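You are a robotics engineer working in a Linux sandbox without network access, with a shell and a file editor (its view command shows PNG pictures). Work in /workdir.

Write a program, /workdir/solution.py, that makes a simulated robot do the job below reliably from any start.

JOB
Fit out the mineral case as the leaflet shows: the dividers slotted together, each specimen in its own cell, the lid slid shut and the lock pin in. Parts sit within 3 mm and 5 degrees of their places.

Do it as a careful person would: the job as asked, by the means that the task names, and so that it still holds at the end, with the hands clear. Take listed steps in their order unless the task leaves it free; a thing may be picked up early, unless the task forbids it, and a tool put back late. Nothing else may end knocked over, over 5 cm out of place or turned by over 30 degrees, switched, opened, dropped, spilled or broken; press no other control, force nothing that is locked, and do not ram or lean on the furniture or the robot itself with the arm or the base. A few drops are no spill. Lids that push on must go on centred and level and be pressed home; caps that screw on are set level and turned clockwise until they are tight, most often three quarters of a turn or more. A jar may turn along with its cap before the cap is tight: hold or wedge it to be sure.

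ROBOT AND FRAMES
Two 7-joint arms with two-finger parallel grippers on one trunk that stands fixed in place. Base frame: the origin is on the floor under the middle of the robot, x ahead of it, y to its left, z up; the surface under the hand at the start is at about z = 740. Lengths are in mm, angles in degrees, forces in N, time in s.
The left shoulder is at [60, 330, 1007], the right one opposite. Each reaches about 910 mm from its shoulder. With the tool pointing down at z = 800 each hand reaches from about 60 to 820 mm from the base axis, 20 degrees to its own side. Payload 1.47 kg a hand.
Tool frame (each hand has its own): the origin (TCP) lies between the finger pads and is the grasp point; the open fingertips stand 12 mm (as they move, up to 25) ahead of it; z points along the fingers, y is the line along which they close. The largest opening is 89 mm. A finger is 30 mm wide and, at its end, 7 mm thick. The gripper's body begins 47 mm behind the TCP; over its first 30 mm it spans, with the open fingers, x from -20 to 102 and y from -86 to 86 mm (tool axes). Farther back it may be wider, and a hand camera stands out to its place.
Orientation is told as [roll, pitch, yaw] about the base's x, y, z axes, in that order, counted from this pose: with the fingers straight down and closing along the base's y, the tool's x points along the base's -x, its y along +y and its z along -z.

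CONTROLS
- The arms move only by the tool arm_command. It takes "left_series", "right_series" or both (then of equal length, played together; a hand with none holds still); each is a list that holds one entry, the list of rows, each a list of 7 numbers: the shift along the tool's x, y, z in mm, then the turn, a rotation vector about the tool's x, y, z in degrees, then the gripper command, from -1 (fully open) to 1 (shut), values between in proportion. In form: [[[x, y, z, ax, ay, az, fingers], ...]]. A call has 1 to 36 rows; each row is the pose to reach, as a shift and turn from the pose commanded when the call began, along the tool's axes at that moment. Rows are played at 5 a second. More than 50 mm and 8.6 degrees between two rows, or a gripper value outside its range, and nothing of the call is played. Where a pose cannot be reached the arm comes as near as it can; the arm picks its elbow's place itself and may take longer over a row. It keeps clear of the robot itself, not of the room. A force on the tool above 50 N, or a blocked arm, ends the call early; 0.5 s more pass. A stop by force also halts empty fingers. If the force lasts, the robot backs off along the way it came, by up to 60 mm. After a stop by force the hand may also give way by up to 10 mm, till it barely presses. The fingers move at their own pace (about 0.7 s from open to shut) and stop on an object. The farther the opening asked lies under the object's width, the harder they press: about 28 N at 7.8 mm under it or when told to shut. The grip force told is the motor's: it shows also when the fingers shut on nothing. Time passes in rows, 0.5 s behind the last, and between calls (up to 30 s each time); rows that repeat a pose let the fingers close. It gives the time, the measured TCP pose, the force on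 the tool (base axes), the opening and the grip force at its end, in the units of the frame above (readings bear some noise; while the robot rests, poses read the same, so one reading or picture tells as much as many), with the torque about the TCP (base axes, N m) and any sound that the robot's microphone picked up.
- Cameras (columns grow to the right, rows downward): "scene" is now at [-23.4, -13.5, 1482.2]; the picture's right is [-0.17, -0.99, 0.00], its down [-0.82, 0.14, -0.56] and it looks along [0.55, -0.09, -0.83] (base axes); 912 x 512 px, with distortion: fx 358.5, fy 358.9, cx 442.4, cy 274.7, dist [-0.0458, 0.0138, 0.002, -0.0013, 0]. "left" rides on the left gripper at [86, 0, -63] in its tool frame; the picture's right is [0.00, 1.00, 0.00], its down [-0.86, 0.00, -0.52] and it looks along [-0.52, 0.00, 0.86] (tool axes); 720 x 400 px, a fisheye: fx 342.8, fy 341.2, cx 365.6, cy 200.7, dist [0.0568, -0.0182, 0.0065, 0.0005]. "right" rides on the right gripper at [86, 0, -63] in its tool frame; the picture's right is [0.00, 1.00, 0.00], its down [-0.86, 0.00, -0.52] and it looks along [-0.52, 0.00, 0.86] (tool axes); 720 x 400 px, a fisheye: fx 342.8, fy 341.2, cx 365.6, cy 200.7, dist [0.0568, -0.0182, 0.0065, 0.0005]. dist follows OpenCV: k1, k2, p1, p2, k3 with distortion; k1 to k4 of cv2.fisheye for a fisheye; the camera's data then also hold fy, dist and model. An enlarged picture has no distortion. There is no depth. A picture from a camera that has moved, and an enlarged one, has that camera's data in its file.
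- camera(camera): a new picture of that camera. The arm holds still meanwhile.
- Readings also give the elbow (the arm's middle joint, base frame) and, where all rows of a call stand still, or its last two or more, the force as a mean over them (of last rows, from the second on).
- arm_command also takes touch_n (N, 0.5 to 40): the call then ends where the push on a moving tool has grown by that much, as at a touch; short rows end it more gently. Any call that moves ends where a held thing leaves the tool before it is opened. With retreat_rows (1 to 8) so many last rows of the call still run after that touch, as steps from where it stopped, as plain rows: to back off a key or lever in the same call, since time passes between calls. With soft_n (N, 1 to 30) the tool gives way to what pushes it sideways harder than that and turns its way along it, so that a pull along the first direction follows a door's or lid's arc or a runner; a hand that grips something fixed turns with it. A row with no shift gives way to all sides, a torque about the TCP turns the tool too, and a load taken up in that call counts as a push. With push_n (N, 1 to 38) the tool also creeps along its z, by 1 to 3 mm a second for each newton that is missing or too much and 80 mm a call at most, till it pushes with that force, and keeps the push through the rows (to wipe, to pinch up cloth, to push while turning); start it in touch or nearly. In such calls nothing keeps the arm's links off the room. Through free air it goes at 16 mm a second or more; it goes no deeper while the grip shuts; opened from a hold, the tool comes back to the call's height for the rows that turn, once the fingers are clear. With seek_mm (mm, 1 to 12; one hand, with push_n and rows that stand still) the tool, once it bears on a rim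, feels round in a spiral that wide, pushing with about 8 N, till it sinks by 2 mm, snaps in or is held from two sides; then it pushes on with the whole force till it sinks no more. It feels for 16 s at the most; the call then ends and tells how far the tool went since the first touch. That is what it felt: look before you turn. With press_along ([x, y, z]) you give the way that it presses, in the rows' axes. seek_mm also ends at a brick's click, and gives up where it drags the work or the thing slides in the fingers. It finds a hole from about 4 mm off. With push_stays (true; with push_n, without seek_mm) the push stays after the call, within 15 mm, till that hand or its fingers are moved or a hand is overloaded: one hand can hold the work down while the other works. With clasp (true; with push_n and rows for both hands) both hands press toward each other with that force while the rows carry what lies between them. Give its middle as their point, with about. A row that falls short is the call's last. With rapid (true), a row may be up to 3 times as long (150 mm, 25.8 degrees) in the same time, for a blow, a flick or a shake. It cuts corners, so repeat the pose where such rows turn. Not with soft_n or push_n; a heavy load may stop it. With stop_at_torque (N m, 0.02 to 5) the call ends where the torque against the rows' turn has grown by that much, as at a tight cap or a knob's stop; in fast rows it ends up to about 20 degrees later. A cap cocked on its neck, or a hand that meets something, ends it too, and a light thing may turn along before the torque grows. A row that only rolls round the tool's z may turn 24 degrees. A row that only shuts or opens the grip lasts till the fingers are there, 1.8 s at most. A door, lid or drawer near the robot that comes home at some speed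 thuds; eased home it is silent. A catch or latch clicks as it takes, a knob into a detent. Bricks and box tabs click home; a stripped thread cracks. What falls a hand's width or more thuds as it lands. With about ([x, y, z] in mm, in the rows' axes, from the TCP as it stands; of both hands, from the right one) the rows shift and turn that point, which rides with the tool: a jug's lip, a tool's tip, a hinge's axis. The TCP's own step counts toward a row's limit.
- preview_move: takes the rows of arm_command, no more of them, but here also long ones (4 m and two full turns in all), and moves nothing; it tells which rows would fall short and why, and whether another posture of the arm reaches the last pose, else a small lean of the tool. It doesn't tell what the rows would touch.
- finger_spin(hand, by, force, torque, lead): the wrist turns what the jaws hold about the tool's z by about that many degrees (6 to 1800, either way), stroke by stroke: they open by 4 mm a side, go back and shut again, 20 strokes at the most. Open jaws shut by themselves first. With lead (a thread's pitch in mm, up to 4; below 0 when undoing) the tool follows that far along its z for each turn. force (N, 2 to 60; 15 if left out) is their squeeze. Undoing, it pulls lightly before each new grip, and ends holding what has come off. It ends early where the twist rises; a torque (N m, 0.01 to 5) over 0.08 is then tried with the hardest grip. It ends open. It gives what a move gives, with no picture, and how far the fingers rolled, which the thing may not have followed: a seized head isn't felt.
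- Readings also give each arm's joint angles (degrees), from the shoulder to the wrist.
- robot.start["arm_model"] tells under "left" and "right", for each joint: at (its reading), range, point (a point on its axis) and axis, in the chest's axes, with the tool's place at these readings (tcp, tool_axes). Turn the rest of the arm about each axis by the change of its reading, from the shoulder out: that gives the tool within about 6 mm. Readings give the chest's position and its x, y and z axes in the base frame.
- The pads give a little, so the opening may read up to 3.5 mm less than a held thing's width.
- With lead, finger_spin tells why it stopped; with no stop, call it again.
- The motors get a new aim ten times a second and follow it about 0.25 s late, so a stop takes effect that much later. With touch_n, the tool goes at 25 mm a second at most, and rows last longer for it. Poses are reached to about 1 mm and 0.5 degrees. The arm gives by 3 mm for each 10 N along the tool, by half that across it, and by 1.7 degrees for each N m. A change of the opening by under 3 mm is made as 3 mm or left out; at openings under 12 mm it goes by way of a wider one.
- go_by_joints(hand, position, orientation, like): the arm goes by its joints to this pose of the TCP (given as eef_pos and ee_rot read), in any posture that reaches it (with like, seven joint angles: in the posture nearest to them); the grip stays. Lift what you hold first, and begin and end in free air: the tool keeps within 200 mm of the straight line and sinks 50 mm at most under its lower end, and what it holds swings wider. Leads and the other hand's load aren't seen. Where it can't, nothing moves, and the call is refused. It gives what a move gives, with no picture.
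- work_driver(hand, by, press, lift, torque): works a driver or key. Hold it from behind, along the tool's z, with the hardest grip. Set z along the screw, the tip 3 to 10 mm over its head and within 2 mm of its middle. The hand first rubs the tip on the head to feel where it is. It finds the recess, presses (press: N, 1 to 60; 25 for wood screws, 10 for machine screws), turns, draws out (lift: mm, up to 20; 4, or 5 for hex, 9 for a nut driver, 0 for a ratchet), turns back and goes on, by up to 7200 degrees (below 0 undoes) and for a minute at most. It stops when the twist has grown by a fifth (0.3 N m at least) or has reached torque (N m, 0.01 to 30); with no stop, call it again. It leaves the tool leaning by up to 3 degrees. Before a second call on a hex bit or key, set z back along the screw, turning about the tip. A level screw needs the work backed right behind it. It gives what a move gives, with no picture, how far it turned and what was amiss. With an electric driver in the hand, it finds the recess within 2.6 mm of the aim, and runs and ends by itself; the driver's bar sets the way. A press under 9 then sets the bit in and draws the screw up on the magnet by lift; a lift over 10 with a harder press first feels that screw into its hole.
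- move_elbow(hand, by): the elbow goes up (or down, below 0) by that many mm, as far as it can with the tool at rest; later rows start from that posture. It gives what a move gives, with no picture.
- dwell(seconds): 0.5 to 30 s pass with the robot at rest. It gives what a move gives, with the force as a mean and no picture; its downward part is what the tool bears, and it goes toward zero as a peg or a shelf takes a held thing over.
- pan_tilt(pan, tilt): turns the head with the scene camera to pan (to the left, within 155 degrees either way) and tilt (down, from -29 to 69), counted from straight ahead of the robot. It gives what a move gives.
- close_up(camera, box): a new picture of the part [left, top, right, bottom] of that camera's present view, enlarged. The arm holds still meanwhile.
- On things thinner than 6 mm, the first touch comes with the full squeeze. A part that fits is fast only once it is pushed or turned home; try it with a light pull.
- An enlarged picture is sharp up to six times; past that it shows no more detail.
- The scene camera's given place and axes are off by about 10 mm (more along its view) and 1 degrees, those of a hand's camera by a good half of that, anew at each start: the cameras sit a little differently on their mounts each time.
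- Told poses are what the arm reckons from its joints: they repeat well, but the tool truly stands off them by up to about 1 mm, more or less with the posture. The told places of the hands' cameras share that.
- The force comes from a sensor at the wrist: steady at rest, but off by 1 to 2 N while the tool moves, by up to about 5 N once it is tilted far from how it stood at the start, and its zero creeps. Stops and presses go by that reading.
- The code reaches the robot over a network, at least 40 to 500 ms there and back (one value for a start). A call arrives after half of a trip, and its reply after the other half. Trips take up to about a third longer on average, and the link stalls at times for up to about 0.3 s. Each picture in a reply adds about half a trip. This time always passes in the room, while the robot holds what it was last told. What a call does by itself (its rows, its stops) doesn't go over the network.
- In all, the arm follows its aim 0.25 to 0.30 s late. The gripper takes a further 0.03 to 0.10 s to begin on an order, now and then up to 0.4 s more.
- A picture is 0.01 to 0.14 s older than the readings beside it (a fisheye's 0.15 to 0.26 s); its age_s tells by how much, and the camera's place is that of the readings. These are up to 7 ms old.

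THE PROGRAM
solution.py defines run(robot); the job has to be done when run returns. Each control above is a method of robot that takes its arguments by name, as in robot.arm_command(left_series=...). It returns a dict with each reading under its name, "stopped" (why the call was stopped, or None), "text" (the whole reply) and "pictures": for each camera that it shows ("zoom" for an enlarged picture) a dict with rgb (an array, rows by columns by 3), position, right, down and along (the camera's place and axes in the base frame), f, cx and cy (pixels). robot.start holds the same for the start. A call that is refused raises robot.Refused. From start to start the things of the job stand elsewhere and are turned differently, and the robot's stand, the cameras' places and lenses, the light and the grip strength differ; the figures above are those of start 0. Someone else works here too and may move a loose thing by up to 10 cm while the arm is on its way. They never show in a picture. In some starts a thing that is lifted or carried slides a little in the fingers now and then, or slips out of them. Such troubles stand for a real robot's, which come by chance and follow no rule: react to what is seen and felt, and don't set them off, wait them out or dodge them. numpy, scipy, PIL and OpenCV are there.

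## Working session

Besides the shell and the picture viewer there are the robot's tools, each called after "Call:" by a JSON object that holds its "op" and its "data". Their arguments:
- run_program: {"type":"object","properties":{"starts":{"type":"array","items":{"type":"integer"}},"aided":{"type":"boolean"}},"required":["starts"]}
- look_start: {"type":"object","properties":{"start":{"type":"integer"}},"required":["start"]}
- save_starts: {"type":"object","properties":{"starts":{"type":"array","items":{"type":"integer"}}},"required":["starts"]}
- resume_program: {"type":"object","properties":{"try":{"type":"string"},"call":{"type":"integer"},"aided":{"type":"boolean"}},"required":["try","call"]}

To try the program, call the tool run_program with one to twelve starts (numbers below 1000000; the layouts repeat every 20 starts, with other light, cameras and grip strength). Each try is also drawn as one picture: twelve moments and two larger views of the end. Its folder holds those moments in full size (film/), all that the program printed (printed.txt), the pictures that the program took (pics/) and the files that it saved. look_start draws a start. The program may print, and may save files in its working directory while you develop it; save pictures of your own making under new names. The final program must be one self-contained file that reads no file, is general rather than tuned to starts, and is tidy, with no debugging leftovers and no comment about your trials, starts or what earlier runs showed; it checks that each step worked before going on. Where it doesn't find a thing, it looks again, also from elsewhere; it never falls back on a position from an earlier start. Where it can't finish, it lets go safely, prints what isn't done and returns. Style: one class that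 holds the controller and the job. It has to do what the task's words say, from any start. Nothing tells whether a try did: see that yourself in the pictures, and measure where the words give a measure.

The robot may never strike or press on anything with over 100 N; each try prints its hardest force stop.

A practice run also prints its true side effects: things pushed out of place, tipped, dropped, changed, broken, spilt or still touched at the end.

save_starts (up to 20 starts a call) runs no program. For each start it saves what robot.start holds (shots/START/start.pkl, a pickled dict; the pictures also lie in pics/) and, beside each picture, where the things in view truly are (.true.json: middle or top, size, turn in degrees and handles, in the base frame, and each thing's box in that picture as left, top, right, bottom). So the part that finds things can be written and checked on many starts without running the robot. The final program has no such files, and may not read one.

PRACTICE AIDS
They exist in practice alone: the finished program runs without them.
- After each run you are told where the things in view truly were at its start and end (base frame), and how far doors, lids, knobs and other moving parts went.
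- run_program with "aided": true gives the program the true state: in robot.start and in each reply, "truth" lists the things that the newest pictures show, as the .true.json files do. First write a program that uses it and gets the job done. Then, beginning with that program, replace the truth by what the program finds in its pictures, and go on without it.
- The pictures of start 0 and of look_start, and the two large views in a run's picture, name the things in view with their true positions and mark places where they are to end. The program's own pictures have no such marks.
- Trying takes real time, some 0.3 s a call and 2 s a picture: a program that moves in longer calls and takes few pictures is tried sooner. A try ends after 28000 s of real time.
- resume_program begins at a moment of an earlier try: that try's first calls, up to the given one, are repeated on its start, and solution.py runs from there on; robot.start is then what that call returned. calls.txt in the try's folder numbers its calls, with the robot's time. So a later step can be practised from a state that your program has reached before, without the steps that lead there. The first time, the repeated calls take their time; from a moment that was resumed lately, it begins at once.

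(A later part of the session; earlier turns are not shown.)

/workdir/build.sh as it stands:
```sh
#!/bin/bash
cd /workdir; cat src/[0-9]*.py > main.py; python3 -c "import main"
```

```bash
cd /workdir && cat src/00_head.py src/10_init.py src/25_hands.py
```

```text
"""Fits out the mineral case: dividers, twelve specimens, sliding lid and lock pin.

Every part is found by fitting a model of its edges to the pictures. The hand cameras are
calibrated on the case, each part is looked at just before it is gripped and again in the
fingers, and each step is checked by touch or sight before the next one begins.

Poses are 4 x 4 matrices in mm, angles are in degrees. A part's frame has its origin on its
underside. The case's x points to the low wall that the lid enters over, its y to the back.
"""
from types import SimpleNamespace

import cv2
import numpy as np
from numpy.linalg import inv, norm
from scipy import fft, ndimage
from scipy.optimize import linear_sum_assignment
from scipy.sparse import csgraph, csr_matrix
from scipy.spatial.transform import Rotation


def rot(axis, angle):
    matrix = np.eye(4)
    matrix[:3, :3] = Rotation.from_euler(axis, angle, degrees=True).as_matrix()
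    return matrix


def shift(x, y, z):
    matrix = np.eye(4)
    matrix[:3, 3] = x, y, z
    return matrix


def nudge(step):
    """The pose for a shift and a rotation vector."""
    matrix = shift(*step[:3])
    matrix[:3, :3] = Rotation.from_rotvec(step[3:6], degrees=True).as_matrix()
    return matrix


def step_of(pose):
    return np.r_[pose[:3, 3], Rotation.from_matrix(pose[:3, :3]).as_rotvec(degrees=True)]


def apply(pose, points):
    return np.asarray(points, float) @ pose[:3, :3].T + pose[:3, 3]


def wrap(angle):
    return (angle + 180.0) % 360.0 - 180.0


def swing_of(pose):
    """The rotation vector that leans the pose's z from the vertical to where it points."""
    axis = np.cross((0.0, 0.0, np.copysign(1.0, pose[2, 2])), pose[:3, 2])
    return axis * tilt_of(pose) / max(norm(axis), 1e-9)


def yaw_of(pose):
    """The turn about the vertical that is left when the lean is taken out."""
    upright = nudge(np.r_[0, 0, 0, -swing_of(pose)]) @ pose
    return np.degrees(np.arctan2(-upright[0, 1], upright[1, 1]))


def tilt_of(pose):
    return np.degrees(np.arccos(np.clip(abs(pose[2, 2]), 0.0, 1.0)))


def flat(x, y, z, yaw):
    return shift(x, y, z) @ rot("z", yaw)


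def tool_at(x, y, z, yaw, lean=0.0):
    """The tool pointing down; a positive lean raises the camera's side."""
    return flat(x, y, z, yaw) @ rot("y", 180.0 + lean)


def grips(x, y, z, turns, leans=(0,)):
    """Tool poses in a part's frame with this point of it 4 mm inside the pads' ends.
    A leaning finger takes it near its lower corner, which so stays off the ground."""
    return [tool_at(x, y, z, turn, lean) @ shift(np.clip(lean / 4.0, -7.5, 7.5), 0, -21)
            for lean in leans for turn in turns]


def corners(x, y, z=0.0):
    return np.array([(a, b, z) for a in x for b in y], float)


TABLE = 740.0
CRUISE = TABLE + 105.0
MAP_X, MAP_Y = np.arange(120.0, 1000.0, 5.0), np.arange(-900.0, 700.0, 5.0)
CARD_SLOPE = 0.5

SHOULDER = {"right": np.array([60.0, -330.0, 1007.0]), "left": np.array([60.0, 330.0, 1007.0])}
HOME = {hand: (tool_at(400, at[1], 1000, 180), (0, -27, 0, 137, 0, 70, 0)) for hand, at in SHOULDER.items()}
PARKED = {"left": (tool_at(200, 640, 1050, 240), (-66, -27, 0, 129, 0, 78, -6)),
          "right": (tool_at(250, -560, 1050, 180), (0, -46, -34, 133, -24, 87, -24))}
WRIST_BACK, WRIST_SIDE, STRETCH, ROLL_LIMIT = 247.0, 76.0, (130.0, 634.0), 160.0
HAND = np.vstack([corners((-15, 15), (-30, 30), 25), corners((-30, 30), (-75, 75), -47),
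                  corners((105,), (-30, 30), -47), corners((-50, 50), (-50, 50), -150)])
CAMERA_MOUNT = shift(86.0, 0.0, -63.0) @ rot("xyz", [-31.1, 0.0, 90.0])
FULL_GAP = 88.8
FINGERTIP = ([0.0, 6.5, 22.0, 44.0, 66.0, 89.0], [24.1, 24.8, 25.2, 23.6, 19.7, 13.0])

FLOOR, LEDGE, RIM = 7.0, 41.0, 51.0
CASE_OUTLINE = corners((-122.5, 122.5), (-92, 92))
PITCH, GRID_X = 54.0, -3.5
HOLE_X, HANDLE_TOP, LID_NOSE = 114.5, 18.0, -117.0
PIN_HEAD, PIN_SHAFT = 14.8, 27.5
PIN_SEAT = shift(HOLE_X, 0.0, LEDGE + HANDLE_TOP) @ rot("y", 90.0)
# The way of the lid's nose into the grooves: x, y, height, dip and skew. One corner goes in first
# and is laid against its wall, which leaves the other one room to follow.
LID_ENTRY = ((135, -5, 5, 1.5, 5), (122.5, -5, 5, 1.5, 5), (122.5, 2.5, 5, 1.5, 5), (111, 1.5, 5, 1.5, 0),
             (111, 0.5, -3, 1.5, 0), (97, 0, -2, 1.2, 0), (80, 0, -1, 0.8, 0), (50, 0, 0, 0.4, 0),
             (20, 0, 0.4, 0.1, 0), (-40, 0, 0.6, 0, 0), (-100, 0, 0.6, 0, 0))
DIVIDER_LENGTH = {"long": 218.0, "short": 164.0}
DIVIDER_HEIGHT, BASE_TOP = 20.0, 6.0
DIVIDER_SEATS = [("long", flat(GRID_X, y * PITCH, FLOOR, 0.0)) for y in (0.5, -0.5)] + [
    ("short", flat(GRID_X + x * PITCH, 0.0, FLOOR, 90.0)) for x in (-1, 0, 1)]
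NOTCHES = {"long": (-PITCH, 0.0, PITCH), "short": (-PITCH / 2.0, PITCH / 2.0)}
RAILS = [(x - 8, x + 8, -45, 45, -7, 7) for x in (-60, 60)]
WALL_TOPS = {"long": flat(-10.0, 87.5, RIM, 0.0), "short": flat(-118.0, 0.0, RIM, 90.0)}
KEY = [["pyrite", "malachite", "quartz", "garnet"],
       ["lapis", "calcite", "obsidian", "sulphur"],
       ["amethyst", "galena", "rhodonite", "amazonite"]]
CELLS = {name: shift(GRID_X + (column - 1.5) * PITCH, (1 - row) * PITCH, FLOOR)
         for row, names in enumerate(KEY) for column, name in enumerate(names)}

# Each mineral's red, green and blue, as logarithms of their ratios to those of its white base.
COLOURS = {"pyrite": (-0.26, -0.48, -1.21), "malachite": (-1.33, -0.45, -0.83), "quartz": (0.13, 0.15, 0.22),
           "garnet": (-0.56, -1.55, -1.5), "lapis": (-0.85, -0.59, 0.06), "calcite": (0.24, -0.03, -0.75),
           "obsidian": (-1.4, -1.4, -1.4), "sulphur": (0.05, -0.03, -1.36), "amethyst": (-0.51, -0.86, -0.2),
           "galena": (-0.9, -0.9, -0.85), "rhodonite": (0.17, -0.25, -0.07), "amazonite": (-0.48, 0.07, 0.08)}

# The labels' capitals are 30 units wide, but for these.
LETTER_WIDTHS = {"I": 16, "M": 39, "P": 25, "S": 23, **dict.fromkeys("GHOQ", 32), **dict.fromkeys("ELT", 28)}

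# Grips, the better ones first. A specimen goes into its cell with the fingers closing from front to back.
SQUARE_GRIPS = grips(0, 2, 16, (0, 180))
SPECIMEN_GRIPS = (grips(0, 2, 16, (0, 180), (0, 10, 20, -15, 30)) + grips(0, 2, 16, (90, 270), (0, 10, 20, -15, 30))
                  + grips(0, 2, 16, range(0, 360, 30), (30, 40)))
# Grips on a specimen that has slipped, each with its opening and the angle at which it sets the specimen down.
# One that has fallen over is taken by its base's edges and stood up so far that it drops back onto its base.
# Where there is no room for that, the last grips at least bring it to where there is.
STRAY_GRIPS = ([(grip, opening, 0) for opening in (46.0, 39.0, 34.0)
                for grip in grips(0, 0, 16, (0, 90, 180, 270), (0, 20, -20, 40))]
               + [(grips(5, 0, 4, (turn,), (side * lean,))[0], 58.0, lean - most)
                  for turn, side, most in ((0, 1, 50), (180, -1, 30)) for lean in (70, 80, 90, 100, 115, 130)])
DIVIDER_GRIP = {kind: grips(75.0 - length / 2.0, 0, 10, (0,))[0] for kind, length in DIVIDER_LENGTH.items()}
LID_GRIPS = grips(HOLE_X, 0, 10, (-90, 90)) + grips(HOLE_X, 0, 12, (-90, 90), (10, 20, -10))
WALL_GRIPS = grips(-118, 0, RIM - 6, (90, 270)) + [grip for y in (-87.5, 87.5)
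                                                   for grip in grips(0, y, RIM - 6, (0, 180))]
PIN_GRIPS = grips(-7, 0, -1, (180, 0))
# For a pin that lies close to something: aslant, by its ends, and with the pads' edges.
CRAMPED_PIN_GRIPS = [grip @ shift(side, 0, 0) for turn in (0, 15, -15, 90, 30, -30, 75, -75, 45, -45, 60, -60)
                     for grip in grips(13.4 * abs(np.sin(np.radians(turn))) - 7.0, 0, -1, (turn + 180, turn))
                     for side in (0, 10, -10)]
LEANING_PIN_GRIP = tool_at(-7, 0, 0, 180, 50) @ shift(9, 0, -17)

# The left tool as it takes the end of a divider that lies level in the air along the base's y.
HANDOVER = shift(430.0, 50.0, 930.0) @ rot("x", 90.0)
BEFORE_HANDOVER = (HANDOVER @ shift(0, 0, -200), (-26, 20, 0, 132, 67, 102, -65))

# Ways to turn a colour into one value in which a part is brighter than what lies round it.
SHADES = {"wood on red": lambda tone: tone[..., 1], "wood on green": lambda tone: tone[..., 0] - tone[..., 1],
          "brass": lambda tone: 2.0 * (tone[..., 1] - tone[..., 2]),
          "white": lambda tone: 2.5 * tone.min(-1) - 1.5 * tone.max(-1)}

# How far a fit may move a pose: shifts along and turns about the part's own axes.
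ON_TABLE = (10.0, 10.0, 0.0, 0.0, 0.0, 10.0)
NEARLY_LEVEL = (10.0, 10.0, 10.0, 1.0, 1.0, 10.0)
FLAT_ON_TABLE = (10.0, 10.0, 1.5, 0.0, 0.0, 10.0)


class MineralCaseJob:
    """The controller of both arms and the job that it does with them."""

    def __init__(self, robot):
        self.robot = robot
        self.reading = robot.start
        self.aim = {hand: self.told_pose(hand) for hand in SHOULDER}
        self.grip = {hand: self.gap(hand) for hand in SHOULDER}
        self.lens = dict(robot.start["pictures"])
        self.correction = {camera: np.zeros(7) for camera in ("scene", "left", "right")}
        self.models = {"lid": self.lid_model(True), "lid in grooves": self.lid_model(False), "pin": self.pin_model(),
                       "pin on its head": self.collar_model(),
                       "base": self.specimen_model(False), "specimen": self.specimen_model(True),
                       "long": self.divider_model("long"), "short": self.divider_model("short")}
        self.words = {name: self.word_shape(self.printed(name)) for name in CELLS}
        self.active = None
        self.load = None
        self.occupied = self.to_cards = None
        self.case = None
        self.loose = {}
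        self.sought, self.slips = None, {}
        self.rack, self.bumps = [], []
        self.random = np.random.default_rng(0)
        self.seated = 0
        self.filled = []
        self.lid_on = self.pin_in = False

    @staticmethod
    def require(condition, complaint):
        if not condition:
            raise RuntimeError(complaint)

    # ---------------------------------------------------------------- what the hands can do, and doing it

    def usable(self, hand, pose, spare=0.0):
        """Whether the arm reaches this pose with its elbow up, and the hand stays off the cards."""
        wrist = apply(pose, (0, 0, -WRIST_BACK)) - SHOULDER[hand]
        along = wrist @ pose[:3, 2]
        stretch = np.hypot(along, norm(wrist - along * pose[:3, 2]) - WRIST_SIDE)
        return (STRETCH[0] + spare < stretch < STRETCH[1] - spare
                and abs(self.roll(hand, pose)) < ROLL_LIMIT - spare / 2.0
                and self.clear_of_cards(apply(pose, HAND), 5.0 + spare))

    def choose(self, options, poses, hands=tuple(SHOULDER), spare=0.0):
        """The first grip with which a hand can hold a part at all these poses, and that hand."""
        for grip in options:
            for hand in hands:
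                if all(self.usable(hand, pose @ grip, spare) for pose in poses):
                    return hand, grip
        return None

    def stand_off(self, hand, pose, distance):
        """The pose that far back along the fingers, drawn toward the shoulder if it is out of reach."""
        inward = apply(rot("z", self.bearing(hand, pose)), (-10, 0, 0))
        poses = [shift(*inward * steps) @ pose @ shift(0, 0, -distance) for steps in range(5)]
        return next((pose for pose in poses if self.usable(hand, pose)), poses[0])

    def viewpoint(self, hand, point, distance, turn=0.0, side=0.0, back=0.0):
        """A pose from which the hand's camera sees the point; the tool leans if the point is far."""
        target = shift(*point)
        for lean in (0, 10, 20, 30, 40, -15):
            pose = (target @ tool_at(0, 0, 0, 180.0 + self.bearing(hand, target), lean)
                    @ rot("z", turn) @ shift(back, side, -distance))
            if self.usable(hand, pose):
                return pose
        return None

    def park(self):
        """Takes the working arm out of the scene camera's view of the table."""
        if self.active:
            self.travel(self.active, HOME[self.active][0], CRUISE)
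            self.go_by_joints(self.active, *PARKED[self.active])
            self.active = None

    def use(self, hand):
        """One arm works at a time; the other one is parked."""
        if hand != self.active:
            self.park()
            self.map_table()
            self.go_by_joints(hand, *HOME[hand])
            self.active = hand

    def go(self, hand, pose, gap=None):
        """Takes the empty hand there; if the straight way is too far out, by way of its home."""
        self.use(hand)
        if not self.travel(hand, pose, CRUISE, gap):
            self.travel(hand, HOME[hand][0], CRUISE)
            self.require(self.travel(hand, pose, CRUISE), f"the {hand} hand did not get there")

    def grasp(self, hand, pose, widths, opening, slack=3.0):
        """Comes in along the fingers and shuts them on something within these widths."""
        short = self.feel(hand, pose, 5.0, 4.0)
        if short >= slack:
            short = self.feel(hand, pose, 4.0)
        self.require_clear(hand, short < slack)
        if short > 0.1:
            self.move(hand, self.aim[hand] @ shift(0, 0, -1))
        self.shut(hand, widths, opening)

    def require_clear(self, hand, clear):
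        """If the fingertips have met something, their place is noted, so that the next grip avoids it."""
        if not clear:
            half, tip = self.gap(hand) / 2.0 + 9.0, self.fingertip(self.gap(hand))
            self.bumps.append((self.aim[hand], [(-15, 15, -half, half, tip - 2.0, tip + 2.0)]))
            raise RuntimeError("the fingers met something on their way down")

    def shut(self, hand, widths, opening):
        self.require(widths[0] < self.set_gap(hand, 0.0) < widths[1], "the fingers missed it")
        self.load = SimpleNamespace(origin=self.aim[hand], opening=opening)

    def lift(self, hand, height=25.0):
        self.require(self.move(hand, shift(0, 0, height) @ self.aim[hand], stride=7.0), "it was lost as it was lifted")

    def carry(self, hand, pose):
        self.require(self.travel(hand, pose, CRUISE, stride=30.0) and self.gap(hand) > 1.5, "it was lost on the way")

    def release(self, hand, gap, retreat=60.0):
        self.set_gap(hand, gap)
        self.load = None
        start = self.aim[hand]
        self.play(hand, self.between(start, start @ shift(0, 0, -24), 8.0)
                  + self.between(start @ shift(0, 0, -24), start @ shift(0, 0, -retreat), 25.0))

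    def set_down(self, hand, pose):
        """Carries the load to this pose of the tool and leaves it there, if it bears on the table."""
        self.carry(hand, pose @ shift(0, 0, -45))
        self.feel(hand, pose @ shift(0, 0, -8), 4.0, 4.0)
        self.require(self.feel(hand, shift(0, 0, -2) @ pose, 3.0) < 20.0, "its place on the table is taken")
        self.release(hand, self.load.opening)
```

```bash
cd /workdir && cat src/20_motion.py; cat lab.py; cat w5.py w6.py; cat u1.py; cat ed.py; cat lq sm
```

```text
    # ---------------------------------------------------------------- motion

    def told_pose(self, hand):
        return (shift(*self.reading[f"{hand}_eef_pos"]) @ rot("xyz", self.reading[f"{hand}_ee_rot"])
                @ rot("y", 180.0))

    def gap(self, hand):
        return self.reading[f"{hand}_finger_gap"]

    def force(self, hand):
        return np.array(self.reading.get(f"{hand}_mean force", self.reading[f"{hand}_force"]))

    @staticmethod
    def fingertip(gap):
        """How far the fingertips stand ahead of the TCP at this opening."""
        return float(np.interp(gap, *FINGERTIP))

    def play(self, hand, poses, gap=None, **options):
        """Sends the poses as rows. Tells whether all of them were reached."""
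        if gap is not None:
            self.grip[hand] = gap
        fingers = float(np.clip(1.0 - 2.0 * self.grip[hand] / FULL_GAP, -1.0, 1.0))
        for first in range(0, len(poses), 36):
            batch = poses[first:first + 36]
            origin = inv(self.aim[hand])
            rows = [[*map(float, step_of(origin @ pose)), fingers] for pose in batch]
            self.reading = self.robot.arm_command(**{f"{hand}_series": [rows]}, **options)
            miss = step_of(inv(batch[-1]) @ self.told_pose(hand))
            short = bool(self.reading["stopped"]) or "out of reach" in self.reading["text"]
            adrift = norm(miss[:3]) > 8.0 or norm(miss[3:]) > 4.0
            self.aim[hand] = self.told_pose(hand) if short or adrift or "push_n" in options else batch[-1]
            if short or (adrift and "push_n" not in options):
                return False
        return True

    @staticmethod
    def between(start, end, stride, turn=7.0):
        """Evenly spaced poses on the straight way from one pose to another."""
        way = step_of(inv(start) @ end)
        count = int(np.ceil(max(norm(way[:3]) / stride, norm(way[3:]) / turn, 1.0)))
        return [start @ nudge(way * k / count) for k in range(1, count + 1)]

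    def move(self, hand, *goals, stride=30.0, turn=7.0, gap=None, **options):
        """Goes through the goals on straight lines."""
        poses = [self.aim[hand]]
        for goal in goals:
            poses += self.between(poses[-1], goal, stride, turn)
        return self.play(hand, poses[1:], gap, **options)

    def set_gap(self, hand, gap):
        self.play(hand, [self.aim[hand]] * 3, gap)
        return self.gap(hand)

    def rest(self, seconds=0.5):
        self.reading = self.robot.dwell(seconds=seconds)

    @staticmethod
    def bearing(hand, pose):
        offset = pose[:2, 3] - SHOULDER[hand][:2]
        return np.degrees(np.arctan2(offset[1], offset[0]))

    def roll(self, hand, pose):
        """The last joint's angle with the elbow up; it cannot pass through 180."""
        return wrap(180.0 - yaw_of(pose) + self.bearing(hand, pose))

    def sweep(self, hand, start, end, stride):
        """Like between, but the tool leans and turns separately, the way round that the last joint allows."""
        turn = (self.bearing(hand, end) - self.roll(hand, end)
                - self.bearing(hand, start) + self.roll(hand, start))
        way, lean = end[:3, 3] - start[:3, 3], swing_of(end) - swing_of(start)
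        count = int(np.ceil(max(norm(way) / stride, (abs(turn) + norm(lean)) / 8.0, 1.0)))
        return [nudge(np.r_[start[:3, 3] + way * part, swing_of(start) + lean * part])
                @ tool_at(0, 0, 0, yaw_of(start) + turn * part) for part in np.arange(1, count + 1) / count]

    def go_by_joints(self, hand, pose, like):
        angles = Rotation.from_matrix((pose @ rot("y", 180.0))[:3, :3]).as_euler("xyz", degrees=True)
        self.reading = self.robot.go_by_joints(hand=hand, position=pose[:3, 3].tolist(),
                                               orientation=angles.tolist(), like=list(like))
        self.aim[hand] = self.told_pose(hand)

    def travel(self, hand, goal, height, gap=None, stride=45.0):
        """Goes up to that height of the TCP if it is lower, across, and down to the goal."""
        start = self.aim[hand]
        up, over = (shift(0, 0, max(0.0, height - pose[2, 3])) @ pose for pose in (start, goal))
        poses = self.between(start, up, 25.0) if up[2, 3] > start[2, 3] + 1.0 else []
        poses += self.sweep(hand, up, over, stride)
        if over[2, 3] > goal[2, 3] + 1.0:
            poses += self.between(over, goal, 25.0)
        if self.play(hand, poses, gap):
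            return True
        return not self.reading["stopped"] and norm((goal - self.aim[hand])[:3, 3]) < 25.0 and self.move(hand, goal)

    def feel(self, hand, goal, force, stride=2.5):
        """Goes slowly toward the goal till it touches. Returns how far from it the tool stands."""
        self.move(hand, goal, stride=stride, touch_n=force)
        return norm(goal[:3, 3] - self.aim[hand][:3, 3])

import sys,time,pickle,traceback,os,copy; sys.path.insert(0,'/workdir')
import main
from main import *
np.set_printoptions(suppress=True,precision=2,linewidth=200)
def ps(P): return 'None' if P is None else '(%.1f %.1f %.1f | yaw %.2f tilt %.1f)'%(*P[:3,3],yaw_of(P),tilt_of(P))
STATE=('correction','active','load','occupied','to_cards','case','loose','seated','filled','lid_on','pin_in','grip','slips','sought','rack','bumps')
class Tap:
    def __init__(s,robot): s.r=robot; s.n=0; s.f=open('log.txt','w',buffering=1); s.start=robot.start; s.Refused=robot.Refused; s.truth=robot.start.get('truth')
    def __getattr__(s,name):
        def call(**kw):
            s.n+=1; arg=' '.join('%s=%s'%(k.replace('_series',''),len(v[0]) if k.endswith('series') else (np.round(v,1).tolist() if isinstance(v,(list,float)) else v)) for k,v in kw.items() if k not in('orientation','like'))
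            try: r=getattr(s.r,name)(**kw)
            except s.Refused as e: s.f.write(f'#{s.n} {name} {arg} REFUSED {e}\n'); raise
            s.truth=r.get('truth',s.truth)
            h=kw.get('hand') or ('left' if 'left_series' in kw else 'right' if 'right_series' in kw else s.job.active or 'right')
            if name=='dwell': pass
            elif name in('camera','close_up'): s.f.write(f'#{s.n} {name} {kw["camera"]}\n')
            elif h+'_eef_pos' in r:
                ex=[x for x in r['text'].split('\n') if not x.startswith(('left_','right_','chest','head','clock','stopped','right joints','left joints'))]
                s.f.write(f"#{s.n} t{r['clock']} {name.replace('arm_command','')} {arg} -> {r[h+'_eef_pos']} {r[h+'_ee_rot']} F{r[h+'_force']} {'T'+str(r[h+'_torque']) if norm(r[h+'_force'])>2 else ''} gap {r[h+'_finger_gap']} q{np.round(r[h+'_joint angles']).astype(int).tolist()} {'STOP '+r['stopped'] if r['stopped'] else ''} {'EX '+str(ex) if ex else ''}\n")
            else: s.f.write(f"#{s.n} {name} {r['text'][:400]}\n")
            return r
        return call
class Lab(MineralCaseJob):
    def __init__(s,robot):
        if not robot.start.get('pictures',{}).keys()>={'scene','left','right'}: robot.start['pictures']={}
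        super().__init__(Tap(robot)); s.robot.job=s; s.depth=0; s.skip=None; s.t0=time.time()
    def resume(s,run,call):
        st=pickle.load(open(f'/workdir/runs/{run}/state{call}.pkl','rb')); s.skip=st.pop('step'); vars(s).update(st); s.seated=len(s.seated) if isinstance(s.seated,list) else s.seated; return s
    def log(s,*a): s.robot.f.write('   '+' '.join(ps(x) if getattr(x,'shape',0)==(4,4) else str(x) for x in a)+'\n')
    def view_of(s,camera,picture):
        v=super().view_of(camera,picture); v.n=s.robot.n; return v
    def look(s,*a,**k):
        v=super().look(*a,**k)
        d={k:x for k,x in vars(v).items() if k not in('rgb','tone')}; d['jpg']=cv2.imencode('.jpg',v.rgb.astype(np.uint8)[...,::-1],[1,95,cv2.IMWRITE_JPEG_SAMPLING_FACTOR,cv2.IMWRITE_JPEG_SAMPLING_FACTOR_444])[1]
        d['state']={k:getattr(s,k) for k in('correction','case','seated','filled','lid_on','loose')}; d['truth']=s.robot.truth; d['by']=sys._getframe(1).f_code.co_name; d['step']=getattr(s,'step',None)
        with open('views.pkl','ab') as f: pickle.dump(d,f)
        return v
    def true(s,name): return [a for a in s.robot.truth or [] if name in a['name']]
    def fitlog(s,f,what,model,pose,a,k):
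        by=sys._getframe(2).f_code.co_name; s.depth+=1
        try: r=f(*a,**k)
        finally: s.depth-=1
        if not s.depth and by not in('spot_specimens','<genexpr>','calibrate','measure') and not (by=='<listcomp>' and sys._getframe(3).f_code.co_name=='held_specimen') and by!='<listcomp>' and by not in('held_specimen','held_lid','held_divider'): s.log(what,by,ps(r.pose),'moved',step_of(inv(pose)@r.pose).round(1),'score %.2f/%d'%(r.score,r.seen))
        return r
    def track(s,model,pose,*a,**k): return s.fitlog(super().track,'track',model,pose,(model,pose,*a),k)
    def find(s,model,views,frame,*a,**k): return s.fitlog(super().find,'find',model,frame,(model,views,frame,*a),k)
    def sight_case(s,*a): r=super().sight_case(*a); s.log('sight',r.pose,'%.2f'%r.score); return r
    def align(s,h,seat,held,*a): r=super().align(h,seat,held,*a); s.log('held moved',step_of(inv(held)@r).round(1)); return r
    def strays(s,*a):
        s.depth+=1
        try: r=super().strays(*a)
        finally: s.depth-=1
        s.log('ROAM',a[3].round(),' '.join('%.2f/%d %s %s;'%(f.score,f.seen,f.pose[:3,3].round(),Rotation.from_matrix(f.pose[:3,:3]).as_euler('xyz',degrees=True).round()) for f in r[:3])); return r
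    def mineral_side(s,*a): r=super().mineral_side(*a); s.log('SIDE',r,'up' if r[2,2]>0 else 'DOWN'); return r
    def relay(s,n,h,g,p,*a,**k): s.log('relay',n,h,p@g,k); return super().relay(n,h,g,p,*a,**k)
    def held_lid(s,v,p): r=super().held_lid(v,p); s.log('held lid',step_of(inv(p)@r).round(1)); return r
    def feel(s,*a,**k): r=super().feel(*a,**k); s.log('feel',sys._getframe(1).f_code.co_name,'left %.1f'%r); return r
    def adjust_camera(s,c,*a): r=super().adjust_camera(c,*a); s.log('camera',c,s.correction[c],r); return r
    def survey(s): super().survey(); s.log('SURVEY',s.case,{k:[p[:2,3].round().tolist() for p in v[:1]] for k,v in s.loose.items()})
    def require(s,c,msg):
        if not c: s.log('TROUBLE',msg)
        super().require(c,msg)
    def attempt(s,step,*a):
        s.step=(step.__name__,a)
        if s.skip and s.skip!=s.step: return True
        s.skip=None
        s.log('=====',step.__name__,a,'after call',s.robot.n,'real %.0f'%(time.time()-s.t0))
        pickle.dump({**{k:getattr(s,k) for k in STATE+('lens','aim')},'step':s.step},open(f'state{s.robot.n}.pkl','wb'))
        return super().attempt(step,*a)
    def run(s):
        try: super().run()
        except Exception: s.log(traceback.format_exc()); print(traceback.format_exc()[-400:]); return
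        s.step=('end',()); s.look('scene',apply(s.case,1.2*CASE_OUTLINE)); c=s.true('case')
        if c:
            C=flat(*c[0]['centre'][:2],TABLE,c[0]['yaw']); out=[]
            for a in s.robot.truth[1:]:
                n=a['name'].split()[0]; p=apply(inv(C),a['centre'])
                if n in CELLS: out.append('%s %s %d'%(n[:3],(p-CELLS[n][:3,3]).round().astype(int).tolist(),wrap(a['yaw']-c[0]['yaw'])))
                else: out.append('%s %s'%(n[0],p.round().astype(int).tolist()))
            s.log('END','; '.join(out))
def load_views(run):
    V={}
    with open(run+'/views.pkl','rb') as f:
        while True:
            try: d=pickle.load(f)
            except EOFError: break
            V[d['n']]=Lazy(**d)
    return V
class Lazy(SimpleNamespace):
    def __getattr__(v,k):
        if k=='screens': v.screens=[(v.tool,MineralCaseJob.finger_boxes(MineralCaseJob,v.gap))] if v.tool is not None else []; return v.screens
        if k not in('rgb','tone'): raise AttributeError(k)
        v.rgb=cv2.imdecode(v.jpg,1)[...,::-1].astype(np.float32); v.tone=cv2.GaussianBlur(np.sqrt(v.rgb+4.0),(0,0),0.9); return getattr(v,k)
from u1 import *
from mon import mon
def cases(f='sides44.pkl'):
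    last=None
    for c in pickle.load(open(f,'rb')):
        vs=[Lazy(**v) for v in c['views']]; j=job(vs[0]); P=c['plate']
        if j.beside_case(P,0) or (last is not None and norm((P-last)[:3,3])<4): continue
        last=P; j.loose[c['name']]=[]
        for v in vs: solid(v); v.screens=v.screens[:1]+j.obstacles()
        yield c,j,vs
if __name__=='__main__':
    ims=[]
    for k,(c,j,vs) in enumerate(cases()):
        P=c['plate']; view=max(vs,key=lambda v:apply(inv(P),j.eye(v)[:3,3])[2])
        rgb,sh=j.sample(view,j.lattice(flat(*P[:3,3],yaw_of(j.case)),np.arange(-50,50,0.5),-np.arange(-50,50,0.5),8.0))
        im=(255*(rgb/255)**0.7).astype(np.uint8).copy(); cv2.putText(im,'%d s%s %s %d'%(k,c['run'][9:],'D' if c['down'] else 'u',tilt_of(P)),(2,14),0,0.5,(0,255,255),1); ims.append(im)
    mon(ims,7)
from u1 import *
from mon import mon
import glob,re,collections
G=collections.defaultdict(list)
for f in glob.glob('runs/04[124]*/log.txt'):
    L=open(f).read().split('\n'); name=None
    for i,l in enumerate(L):
        if m:=re.search(r"===== place_specimen \('(\w+)",l): name=m.group(1)
        if 'find pick_specimen' in l and (m:=re.search(r'gap ([\d.]+)',L[i-3])): G[name].append(float(m.group(1)))
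print({k:np.percentile(v,[20,50,90]).round(1).tolist() for k,v in G.items()})
# carve: where all four views agree that it is not base
ims={}
for fn in('sides.pkl','sides44.pkl'):
  for c in pickle.load(open(fn,'rb')):
    P=c['plate']
    if tilt_of(P)>2 or P[2,3]>747 or len(c['views'])<4: continue
    vs=[solid(Lazy(**v)) for v in c['views']]; j=job(vs[0]); P=P@shift(0,0,-4)
    r=[j.read_label(v,P) for v in vs]; ok=[p for n,p in r if n==c['name']]
    print(len(ok),sum(n not in(None,c['name']) for n,p in r),end='; ',sep='/')
    if not ok or c['name'] in ims: continue
    P=ok[0]; ax=np.arange(-24,24,0.25); solidm=0
    for z in range(10,28,2):
        m=True
        for v in vs:
            rgb,sh=j.sample(v,j.lattice(P,ax,-ax,z)); base=np.median(j.sample(v,j.lattice(P,[-21,21],np.arange(-14,20),6))[0].reshape(-1,3),0)
            d=np.log((rgb+10)/(base+10)); m=m&((norm(d-d.mean(-1,keepdims=True),axis=-1)>0.15)|(d.mean(-1)<-0.75))
        solidm=solidm|m
    im=np.mean([j.sample(v,j.lattice(P,ax,-ax,14))[0] for v in vs],0); im[solidm&~ndimage.binary_erosion(solidm)]=(0,255,255)
    im=im.astype(np.uint8).copy(); cv2.rectangle(im,(96-60,88-60),(96+60,88+60),(255,255,255),1); ims[c['name']]=im
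mon([ims[k] for k in CELLS if k in ims],6)
from lab import *
import pickle
def job(v):
    st=pickle.load(open('shots/5/start.pkl','rb')); j=MineralCaseJob(SimpleNamespace(start=st)); vars(j).update(copy.deepcopy(v.state)); return j
def solid(v): v.rgb; v.screens; return v
if __name__=='__main__':
    V=load_views('runs/034_start39'); vs=[solid(V[n]) for n in range(83,89)]; j=job(vs[0])
    for p,y in (((380,-130),60),((340,-200),40)):
        t=time.time(); f=j.leaning_lid(vs,flat(*p,TABLE,y),220.0); print(ps(f.pose),f.score,f.seen,time.time()-t)
    V=load_views('runs/035_start40')
    for n in V:
        v=V[n]
        if v.by=='inspect' and 195<n<300:
            j=job(v); pose=flat(*(v.tool@shift(0,0,96))[:2,3],TABLE,0); f=j.find(j.models['pin on its head'],[v],pose,35.0,(0,),1.0,spread=(10,10,0,0,0,0)); print(n,ps(f.pose),'%.2f'%f.score,f.seen)
def sub(f,a,b,n=1):
    import glob; f=glob.glob('/workdir/src/'+f+'*')[0] if not f.endswith('.py') else f
    s=open(f).read(); assert s.count(a)==n,(f,a,s.count(a)); open(f,'w').write(s.replace(a,b))
def between(f,a,b,new):
    import glob; f=glob.glob('/workdir/src/'+f+'*')[0]
    s=open(f).read(); i=s.index(a); j=s.index(b,i+1) if b else len(s); open(f,'w').write(s[:i]+new+s[j:])
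#!/bin/bash
W=${W:-175} ./lg $1 "$2" 900 | grep -v "close_up scene\|go_by_joints\|camera scene\|find survey\|SURVEY\|pick_specimen\|track sunk\|left 0.0" | sed -E 's/ STOP (r[0-9]+) dF.*/ \1dF/; s/t[0-9]+\.[0-9]  //' | head -$3
#!/bin/bash
# sm RUN: troubles per start
for d in /workdir/runs/$1*; do echo "## $(basename $d) calls $(grep -c '^#' $d/log.txt) slips $(grep -c 'left the tool' $d/log.txt)"; awk '/=====/{s=$2 $3} /TROUBLE/{print "  " s, NR, $0} /Traceback|Error/{print}' $d/log.txt | cut -c1-150 | head -${2:-8}; done
```

```bash
cd /workdir && grep -n "def " src/50_fit.py src/40_models.py src/30_camera.py src/70_case.py; sed -n '/def hidden/,/^$/p' src/*.py; sed -n '/def plate_model/,/^$/p;/def specimen_model/,/^$/p;/def case_model/,/return/p' src/40_models.py; cat w2.py
```

```text
src/50_fit.py:3:    def in_sight(self, model, eye):
src/50_fit.py:7:    def match_edges(self, view, model, pose, reach):
src/50_fit.py:42:    def misses(self, match, pose, correction=None):
src/50_fit.py:48:    def solve(residuals, values, spread, weight, tolerance):
src/50_fit.py:62:    def track(self, model, pose, views, spread=ON_TABLE, reach=3.0, pivot=(0.0, 0.0, 0.0)):
src/50_fit.py:64:        def moved(values):
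src/50_fit.py:79:    def edge_field(self, views, points, cell, shade):
src/50_fit.py:96:    def search(self, model, views, frame, span, yaws, cell, count=1, apart=6.0):
src/50_fit.py:136:    def find(self, model, views, frame, span, yaws, cell, tries=4, spread=ON_TABLE):
src/50_fit.py:142:    def roam(self, model, views, tints, centre):
src/50_fit.py:155:        def score(states, edges, colour):
src/50_fit.py:183:    def polish(self, model, views, tints, poses, things):
src/50_fit.py:188:        def fitted(pose):
src/50_fit.py:196:        def apart(fits):
src/50_fit.py:215:    def best_apart(states, scores, count):
src/50_fit.py:223:    def adjust_camera(self, camera, model, pose, sightings, pose_spread, camera_spread):
src/40_models.py:4:    def edge_model(edges, boxes, shade=None, symmetry=720.0):
src/40_models.py:19:    def outline(edges, bottom):
src/40_models.py:28:    def rectangle(x0, x1, y0, y1, z, spacing, inset=0.0):
src/40_models.py:34:    def case_model(self, fine=False):
src/40_models.py:73:    def lid_model(self, loose):
src/40_models.py:81:    def divider_model(self, kind):
src/40_models.py:91:    def bar_model(self, kind):
src/40_models.py:98:    def plate_model(self):
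src/40_models.py:103:    def specimen_model(self, with_label):
src/40_models.py:110:    def pin_model(self):
src/40_models.py:118:    def collar_model(self):
src/30_camera.py:3:    def view_of(self, camera, picture):
src/30_camera.py:18:    def look(self, camera, points=None, margin=12.0):
src/30_camera.py:39:    def eye(self, view, correction=None):
src/30_camera.py:43:    def project(self, view, points, correction=None):
src/30_camera.py:62:    def sample(self, view, points, image=None):
src/30_camera.py:70:    def shows(self, view, points, pixels, border=3.0):
src/30_camera.py:79:    def finger_boxes(self, gap):
src/30_camera.py:88:    def hidden(points, eye, boxes, shrink=0.5):
src/30_camera.py:99:    def lattice(pose, xs, ys, z=0.0):
src/70_case.py:3:    def prepare(self):
src/70_case.py:27:    def sight_case(self, view, pose, span, heights):
src/70_case.py:32:    def lacks_hole(self, view, case):
src/70_case.py:38:    def calibrate(self, hand):
src/70_case.py:71:    def refit_case(self, view):
src/70_case.py:81:    def locate_case(self, hand):
src/70_case.py:90:    def bring_case(self, suitable):
src/70_case.py:106:    def plan_slide(self, suitable):
src/70_case.py:131:        def state(node):
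src/70_case.py:144:    def slide_case(self, path):
src/70_case.py:146:        def steps(option):
src/70_case.py:166:    def fillable(self, case, spare):
src/70_case.py:170:    def lid_way(self, case):
src/70_case.py:173:    def closable(self, case, spare):
src/70_case.py:183:    def align(self, hand, seat, held, height, measure):
    def hidden(points, eye, boxes, shrink=0.5):
        """Which points have one of the boxes between them and the eye."""
        blocked = np.zeros(len(points), bool)
        start, rate = np.ascontiguousarray(points.T), np.ascontiguousarray(1.0 / (eye - points + 1e-9).T)
        for box in np.sort(np.array(boxes, float).reshape(-1, 3, 2)):
            first, second = (box[:, :1] + shrink - start) * rate, (box[:, 1:] - shrink - start) * rate
            enter, leave = np.minimum(first, second).max(0), np.maximum(first, second).min(0)
            blocked |= (leave > np.maximum(enter, 0.0)) & (enter < 1.0)
        return blocked

    def case_model(self, fine=False):
        """The case with what has been put into it so far; the fine one also has what shows only from near."""
        top = FLOOR + DIVIDER_HEIGHT
        edges = [((-122.5, -89, RIM), (-122.5, 89, RIM), 5), ((-113.5, -80, RIM), (-113.5, 80, RIM), 5)]
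        boxes = [(-122.5, -113.5, -92, 92, 0, RIM), (106.5, 122.5, -92, 92, 0, LEDGE)]
        for side in (-1, 1):
            edges += [((-120, side * 92, RIM), (120, side * 92, RIM), 5),
                      ((-111, side * 83, RIM), (102, side * 83, RIM), 5)]
            boxes += [(-122.5, 122.5, side * 83, side * 92, 0, LEDGE), (-122.5, 122.5, side * 87, side * 92, 0, RIM),
                      (-122.5, 105, side * 83, side * 92, 46, RIM)]
        for kind, seat in DIVIDER_SEATS[:self.seated]:
            half = DIVIDER_LENGTH[kind] / 2.0
            edges += [(apply(seat, (x - 20, y, DIVIDER_HEIGHT)), apply(seat, (x + 20, y, DIVIDER_HEIGHT)), 8)
                      for x in np.arange(28.0 - half, half, PITCH) for y in (-2, 2)]
            boxes.append(apply(seat, [(-half, -2, 0), (half, 2, DIVIDER_HEIGHT)]).T.ravel())
        if fine:
            edges += [((-117.5, -85, RIM), (-117.5, 85, RIM), 5)]
            edges += [((-115, y, RIM), (102, y, RIM), 5) for y in (-87, 87)]
            for kind, seat in DIVIDER_SEATS[self.seated:]:
                edges += [(apply(seat, (x, y, 1)), apply(seat, (x, y, 14)), 1.0)
                          for x in np.array([-1, 1]) * (DIVIDER_LENGTH[kind] / 2.0 - 3.0) for y in (-2.35, 2.35)]
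        if self.lid_on:
            return self.edge_model(edges, boxes + [(106.5, 122.5, -86, 86, LEDGE, LEDGE + HANDLE_TOP)])
    def plate_model(self):
        """A specimen's base about its middle, for one that may lie on any side."""
        edges = self.outline(self.rectangle(-23.5, 23.5, -23.5, 23.5, 2.0, 1.8, 1.0), -2.0)
        return self.edge_model(edges, [], SHADES["white"], symmetry=180.0)

    def specimen_model(self, with_label):
        edges = self.outline(self.rectangle(-23.5, 23.5, -23.5, 23.5, BASE_TOP, 1.2, 1.0), 2.0)
        if with_label:
            label = self.rectangle(-18.0, 18.0, -22.1, -15.9, BASE_TOP + 0.5, 0.0, 0.7)
            edges += [(start, end, spacing) for (start, end, _), spacing in zip(label, (2.0, 0.3, 2.0, 0.3))]
        return self.edge_model(edges, [(-12, 12, -12, 12, BASE_TOP, 26)], shade=SHADES["white"])

from u1 import *
from mon import mon
def cases():
    for c in pickle.load(open('sides.pkl','rb')):
        vs=[solid(Lazy(**v)) for v in c['views']]; j=job(vs[0])
        if isinstance(j.seated,list): j.seated=len(j.seated)
        j.loose[c['name']]=[]
        for v in vs: v.screens=v.screens[:1]+j.obstacles()
        yield c,j,vs
if __name__=='__main__':
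    ims=[]
    for k,(c,j,vs) in enumerate(cases()):
        P=c['plate']; view=max(vs,key=lambda v:apply(inv(P),j.eye(v)[:3,3])[2])
        rgb,sh=j.sample(view,j.lattice(P,np.arange(-35,35,0.5),-np.arange(-35,35,0.5),2.0))
        im=(rgb*(0.4+0.6*sh[...,None])).astype(np.uint8).copy(); cv2.putText(im,'%d %s %d'%(k,'D' if j.mineral_side(vs,P)[2,2]<0 else 'u',tilt_of(P)),(2,14),0,0.5,(0,255,255),1); ims.append(im)
    mon(ims,10)
```

```bash
cd /workdir && ./build.sh && cp main.py solution.py && python3 w5.py && sed -n 58,72p src/40_models.py && sed -n 79,87p src/30_camera.py && sed -n 183,193p src/70_case.py
```

```text
        edges += self.rectangle(HOLE_X - 2.8, HOLE_X + 2.8, -2.8, 2.8, LEDGE, 1.2, 1.0)
        for name, cell in CELLS.items():
            x, y = cell[:2, 3]
            if name in self.filled:
                boxes += [(x - 25, x + 25, y - 25, y + 25, 0, FLOOR + BASE_TOP),
                          (x - 14, x + 14, y - 12, y + 16, 0, 35)]
            for turn in (0, 90, 180, 270):
                side = flat(x, y, 0.0, turn)
                beyond = apply(side, (PITCH, 0, 0))
                if abs(beyond[0] - GRID_X) > 100 or abs(beyond[1]) > 80:
                    edges += [(apply(side, (out, -19, z)), apply(side, (out, 19, z)), 5)
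                              for out, z in ((25, FLOOR), (29, top))]
                    boxes.append(apply(side, [(25, -25, 0), (29, 25, top - 4)]).T.ravel())
        return self.edge_model(edges, boxes)

    def finger_boxes(self, gap):
        tip, half = self.fingertip(gap), gap / 2.0
        boxes = [(-20, 20, -55, 55, -120, -47)]
        for side in (-1, 1):
            boxes += [(-15, 15, side * half, side * (half + 12), tip - 42, tip),
                      (-15, 15, side * (half + 3), side * (half + 50), -60, tip - 42)]
        return boxes

    @staticmethod
    def align(self, hand, seat, held, height, measure):
        """Carries the load to that height over its seat in the case and finds both again.
        measure(view, pose) tells the load's true pose. Returns its pose in the tool's frame."""
        for _ in range(3):
            self.carry(hand, shift(0, 0, height) @ self.case @ seat @ inv(held))
            view = self.look(hand, apply(self.aim[hand], [(92, 0, 11), (-50, 0, 11), (20, 80, 40), (20, -80, 40)]), 0.0)
            if self.refit_case(view):
                return inv(view.tool) @ measure(view, view.tool @ held)
            self.locate_case(hand)
        raise RuntimeError("the case is not to be seen under the hand")
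```

View /workdir/pics/a.png

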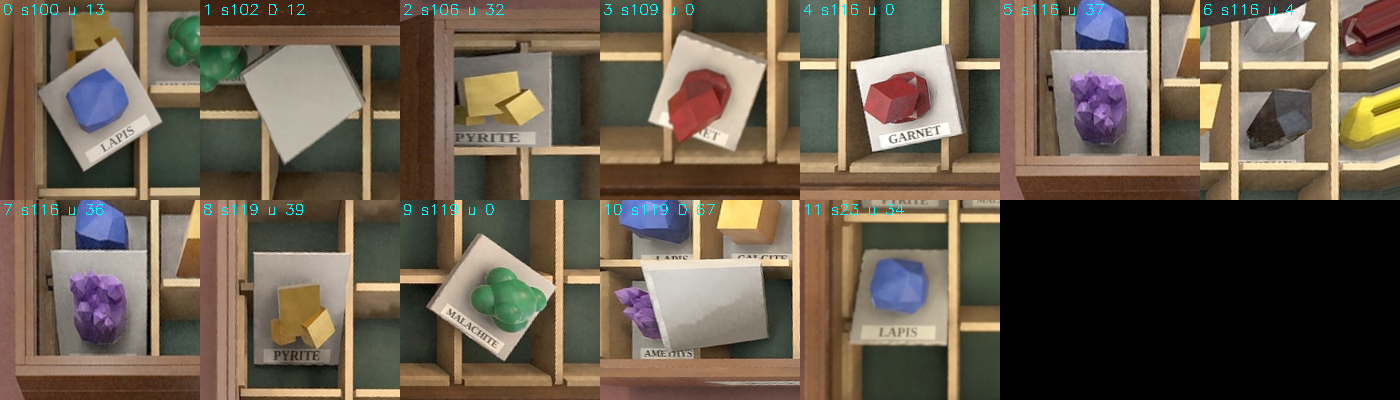

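Call:
{"op": "run_program", "data": {"starts": [80,81]}}

```text
start 80: the program ran to its end; ended at 1085 s after 510 calls; force stops 0; side effects: none; picture: runs/045_start80/film.png
truly, at the start (base frame, mm): mineral case middle [447.0, -127.0, 765.0], turned 6.0 degrees; short divider middle [332.0, -410.0, 757.0], turned -82.0 degrees; short divider middle [361.0, -406.0, 757.0], turned -82.0 degrees; short divider middle [391.0, -402.0, 757.0], turned -82.0 degrees; long divider middle [421.0, -398.0, 757.0], turned -82.0 degrees; long divider middle [451.0, -394.0, 757.0], turned -82.0 degrees; pyrite specimen middle [649.0, 204.0, 755.0], turned -4.0 degrees; malachite specimen middle [559.0, 361.0, 755.0], turned -85.0 degrees; quartz specimen middle [573.0, 261.0, 755.0], turned -38.0 degrees; garnet specimen middle [442.0, 343.0, 753.0], turned 145.0 degrees; lapis specimen middle [406.0, 166.0, 754.0], turned 2.0 degrees; calcite specimen middle [593.0, 66.0, 753.0], turned -76.0 degrees; obsidian specimen middle [356.0, 285.0, 755.0], turned 60.0 degrees; sulphur specimen middle [661.0, -119.0, 755.0], turned 163.0 degrees; amethyst specimen middle [481.0, 216.0, 755.0], turned -150.0 degrees; galena specimen middle [395.0, 81.0, 754.0], turned -110.0 degrees
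truly, at the end (base frame, mm): mineral case middle [490.0, 116.0, 765.0], turned -65.0 degrees; short divider middle [511.0, 70.0, 757.0], turned 25.0 degrees; short divider middle [488.0, 119.0, 757.0], turned 25.0 degrees; short divider middle [465.0, 167.0, 757.0], turned 25.0 degrees; long divider middle [513.0, 130.0, 757.0], turned -65.0 degrees; long divider middle [463.0, 107.0, 757.0], turned -65.0 degrees; pyrite specimen middle [504.0, 214.0, 762.0], turned -66.0 degrees; malachite specimen middle [525.0, 165.0, 762.0], turned -66.0 degrees; quartz specimen middle [548.0, 115.0, 762.0], turned -65.0 degrees; garnet specimen middle [571.0, 67.0, 760.0], turned -65.0 degrees; lapis specimen middle [455.0, 191.0, 761.0], turned -66.0 degrees; calcite specimen middle [477.0, 142.0, 760.0], turned -66.0 degrees; obsidian specimen middle [500.0, 94.0, 762.0], turned -65.0 degrees; sulphur specimen middle [521.0, 45.0, 762.0], turned -65.0 degrees; amethyst specimen middle [406.0, 170.0, 762.0], turned -65.0 degrees; galena specimen middle [428.0, 120.0, 761.0], turned -66.0 degrees
The case is fitted out and locked.

start 81: the program ran to its end; ended at 1248 s after 635 calls; force stops 0; side effects: none; picture: runs/045_start81/film.png
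truly, at the start (base frame, mm): mineral case middle [599.0, -158.0, 765.0], turned -90.0 degrees; short divider middle [432.0, -458.0, 757.0], turned -98.0 degrees; short divider middle [462.0, -462.0, 757.0], turned -98.0 degrees; short divider middle [491.0, -466.0, 757.0], turned -98.0 degrees; long divider middle [521.0, -470.0, 757.0], turned -98.0 degrees; long divider middle [551.0, -474.0, 757.0], turned -98.0 degrees; pyrite specimen middle [580.0, 182.0, 755.0], turned 171.0 degrees; malachite specimen middle [455.0, -101.0, 755.0], turned 5.0 degrees; quartz specimen middle [615.0, 313.0, 755.0], turned -125.0 degrees; garnet specimen middle [774.0, -192.0, 753.0], turned -96.0 degrees; lapis specimen middle [777.0, -111.0, 754.0], turned 152.0 degrees; calcite specimen middle [673.0, 98.0, 753.0], turned -115.0 degrees; obsidian specimen middle [473.0, 194.0, 755.0], turned 81.0 degrees; sulphur specimen middle [433.0, -3.0, 755.0], turned -51.0 degrees; amethyst specimen middle [735.0, 324.0, 755.0], turned -173.0 degrees; galena specimen middle [750.0, 2.0, 754.0], turned -167.0 degrees
truly, at the end (base frame, mm): mineral case middle [603.0, 63.0, 765.0], turned -114.0 degrees; short divider middle [583.0, 17.0, 757.0], turned -24.0 degrees; short divider middle [604.0, 66.0, 757.0], turned -24.0 degrees; short divider middle [626.0, 115.0, 757.0], turned -24.0 degrees; long divider middle [629.0, 55.0, 757.0], turned 66.0 degrees; long divider middle [579.0, 77.0, 757.0], turned 66.0 degrees; pyrite specimen middle [687.0, 118.0, 762.0], turned -115.0 degrees; malachite specimen middle [664.0, 68.0, 762.0], turned -114.0 degrees; quartz specimen middle [643.0, 19.0, 762.0], turned -114.0 degrees; garnet specimen middle [621.0, -30.0, 760.0],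 turned -114.0 degrees; lapis specimen middle [638.0, 139.0, 761.0], turned -113.0 degrees; calcite specimen middle [615.0, 90.0, 760.0], turned -114.0 degrees; obsidian specimen middle [593.0, 41.0, 762.0], turned -114.0 degrees; sulphur specimen middle [572.0, -8.0, 762.0], turned -117.0 degrees; amethyst specimen middle [587.0, 162.0, 762.0], turned -112.0 degrees; galena specimen middle [566.0, 112.0, 761.0], turned -114.0 degrees
place_specimen('galena',): it was lost on the way.
The case is fitted out and locked.
```

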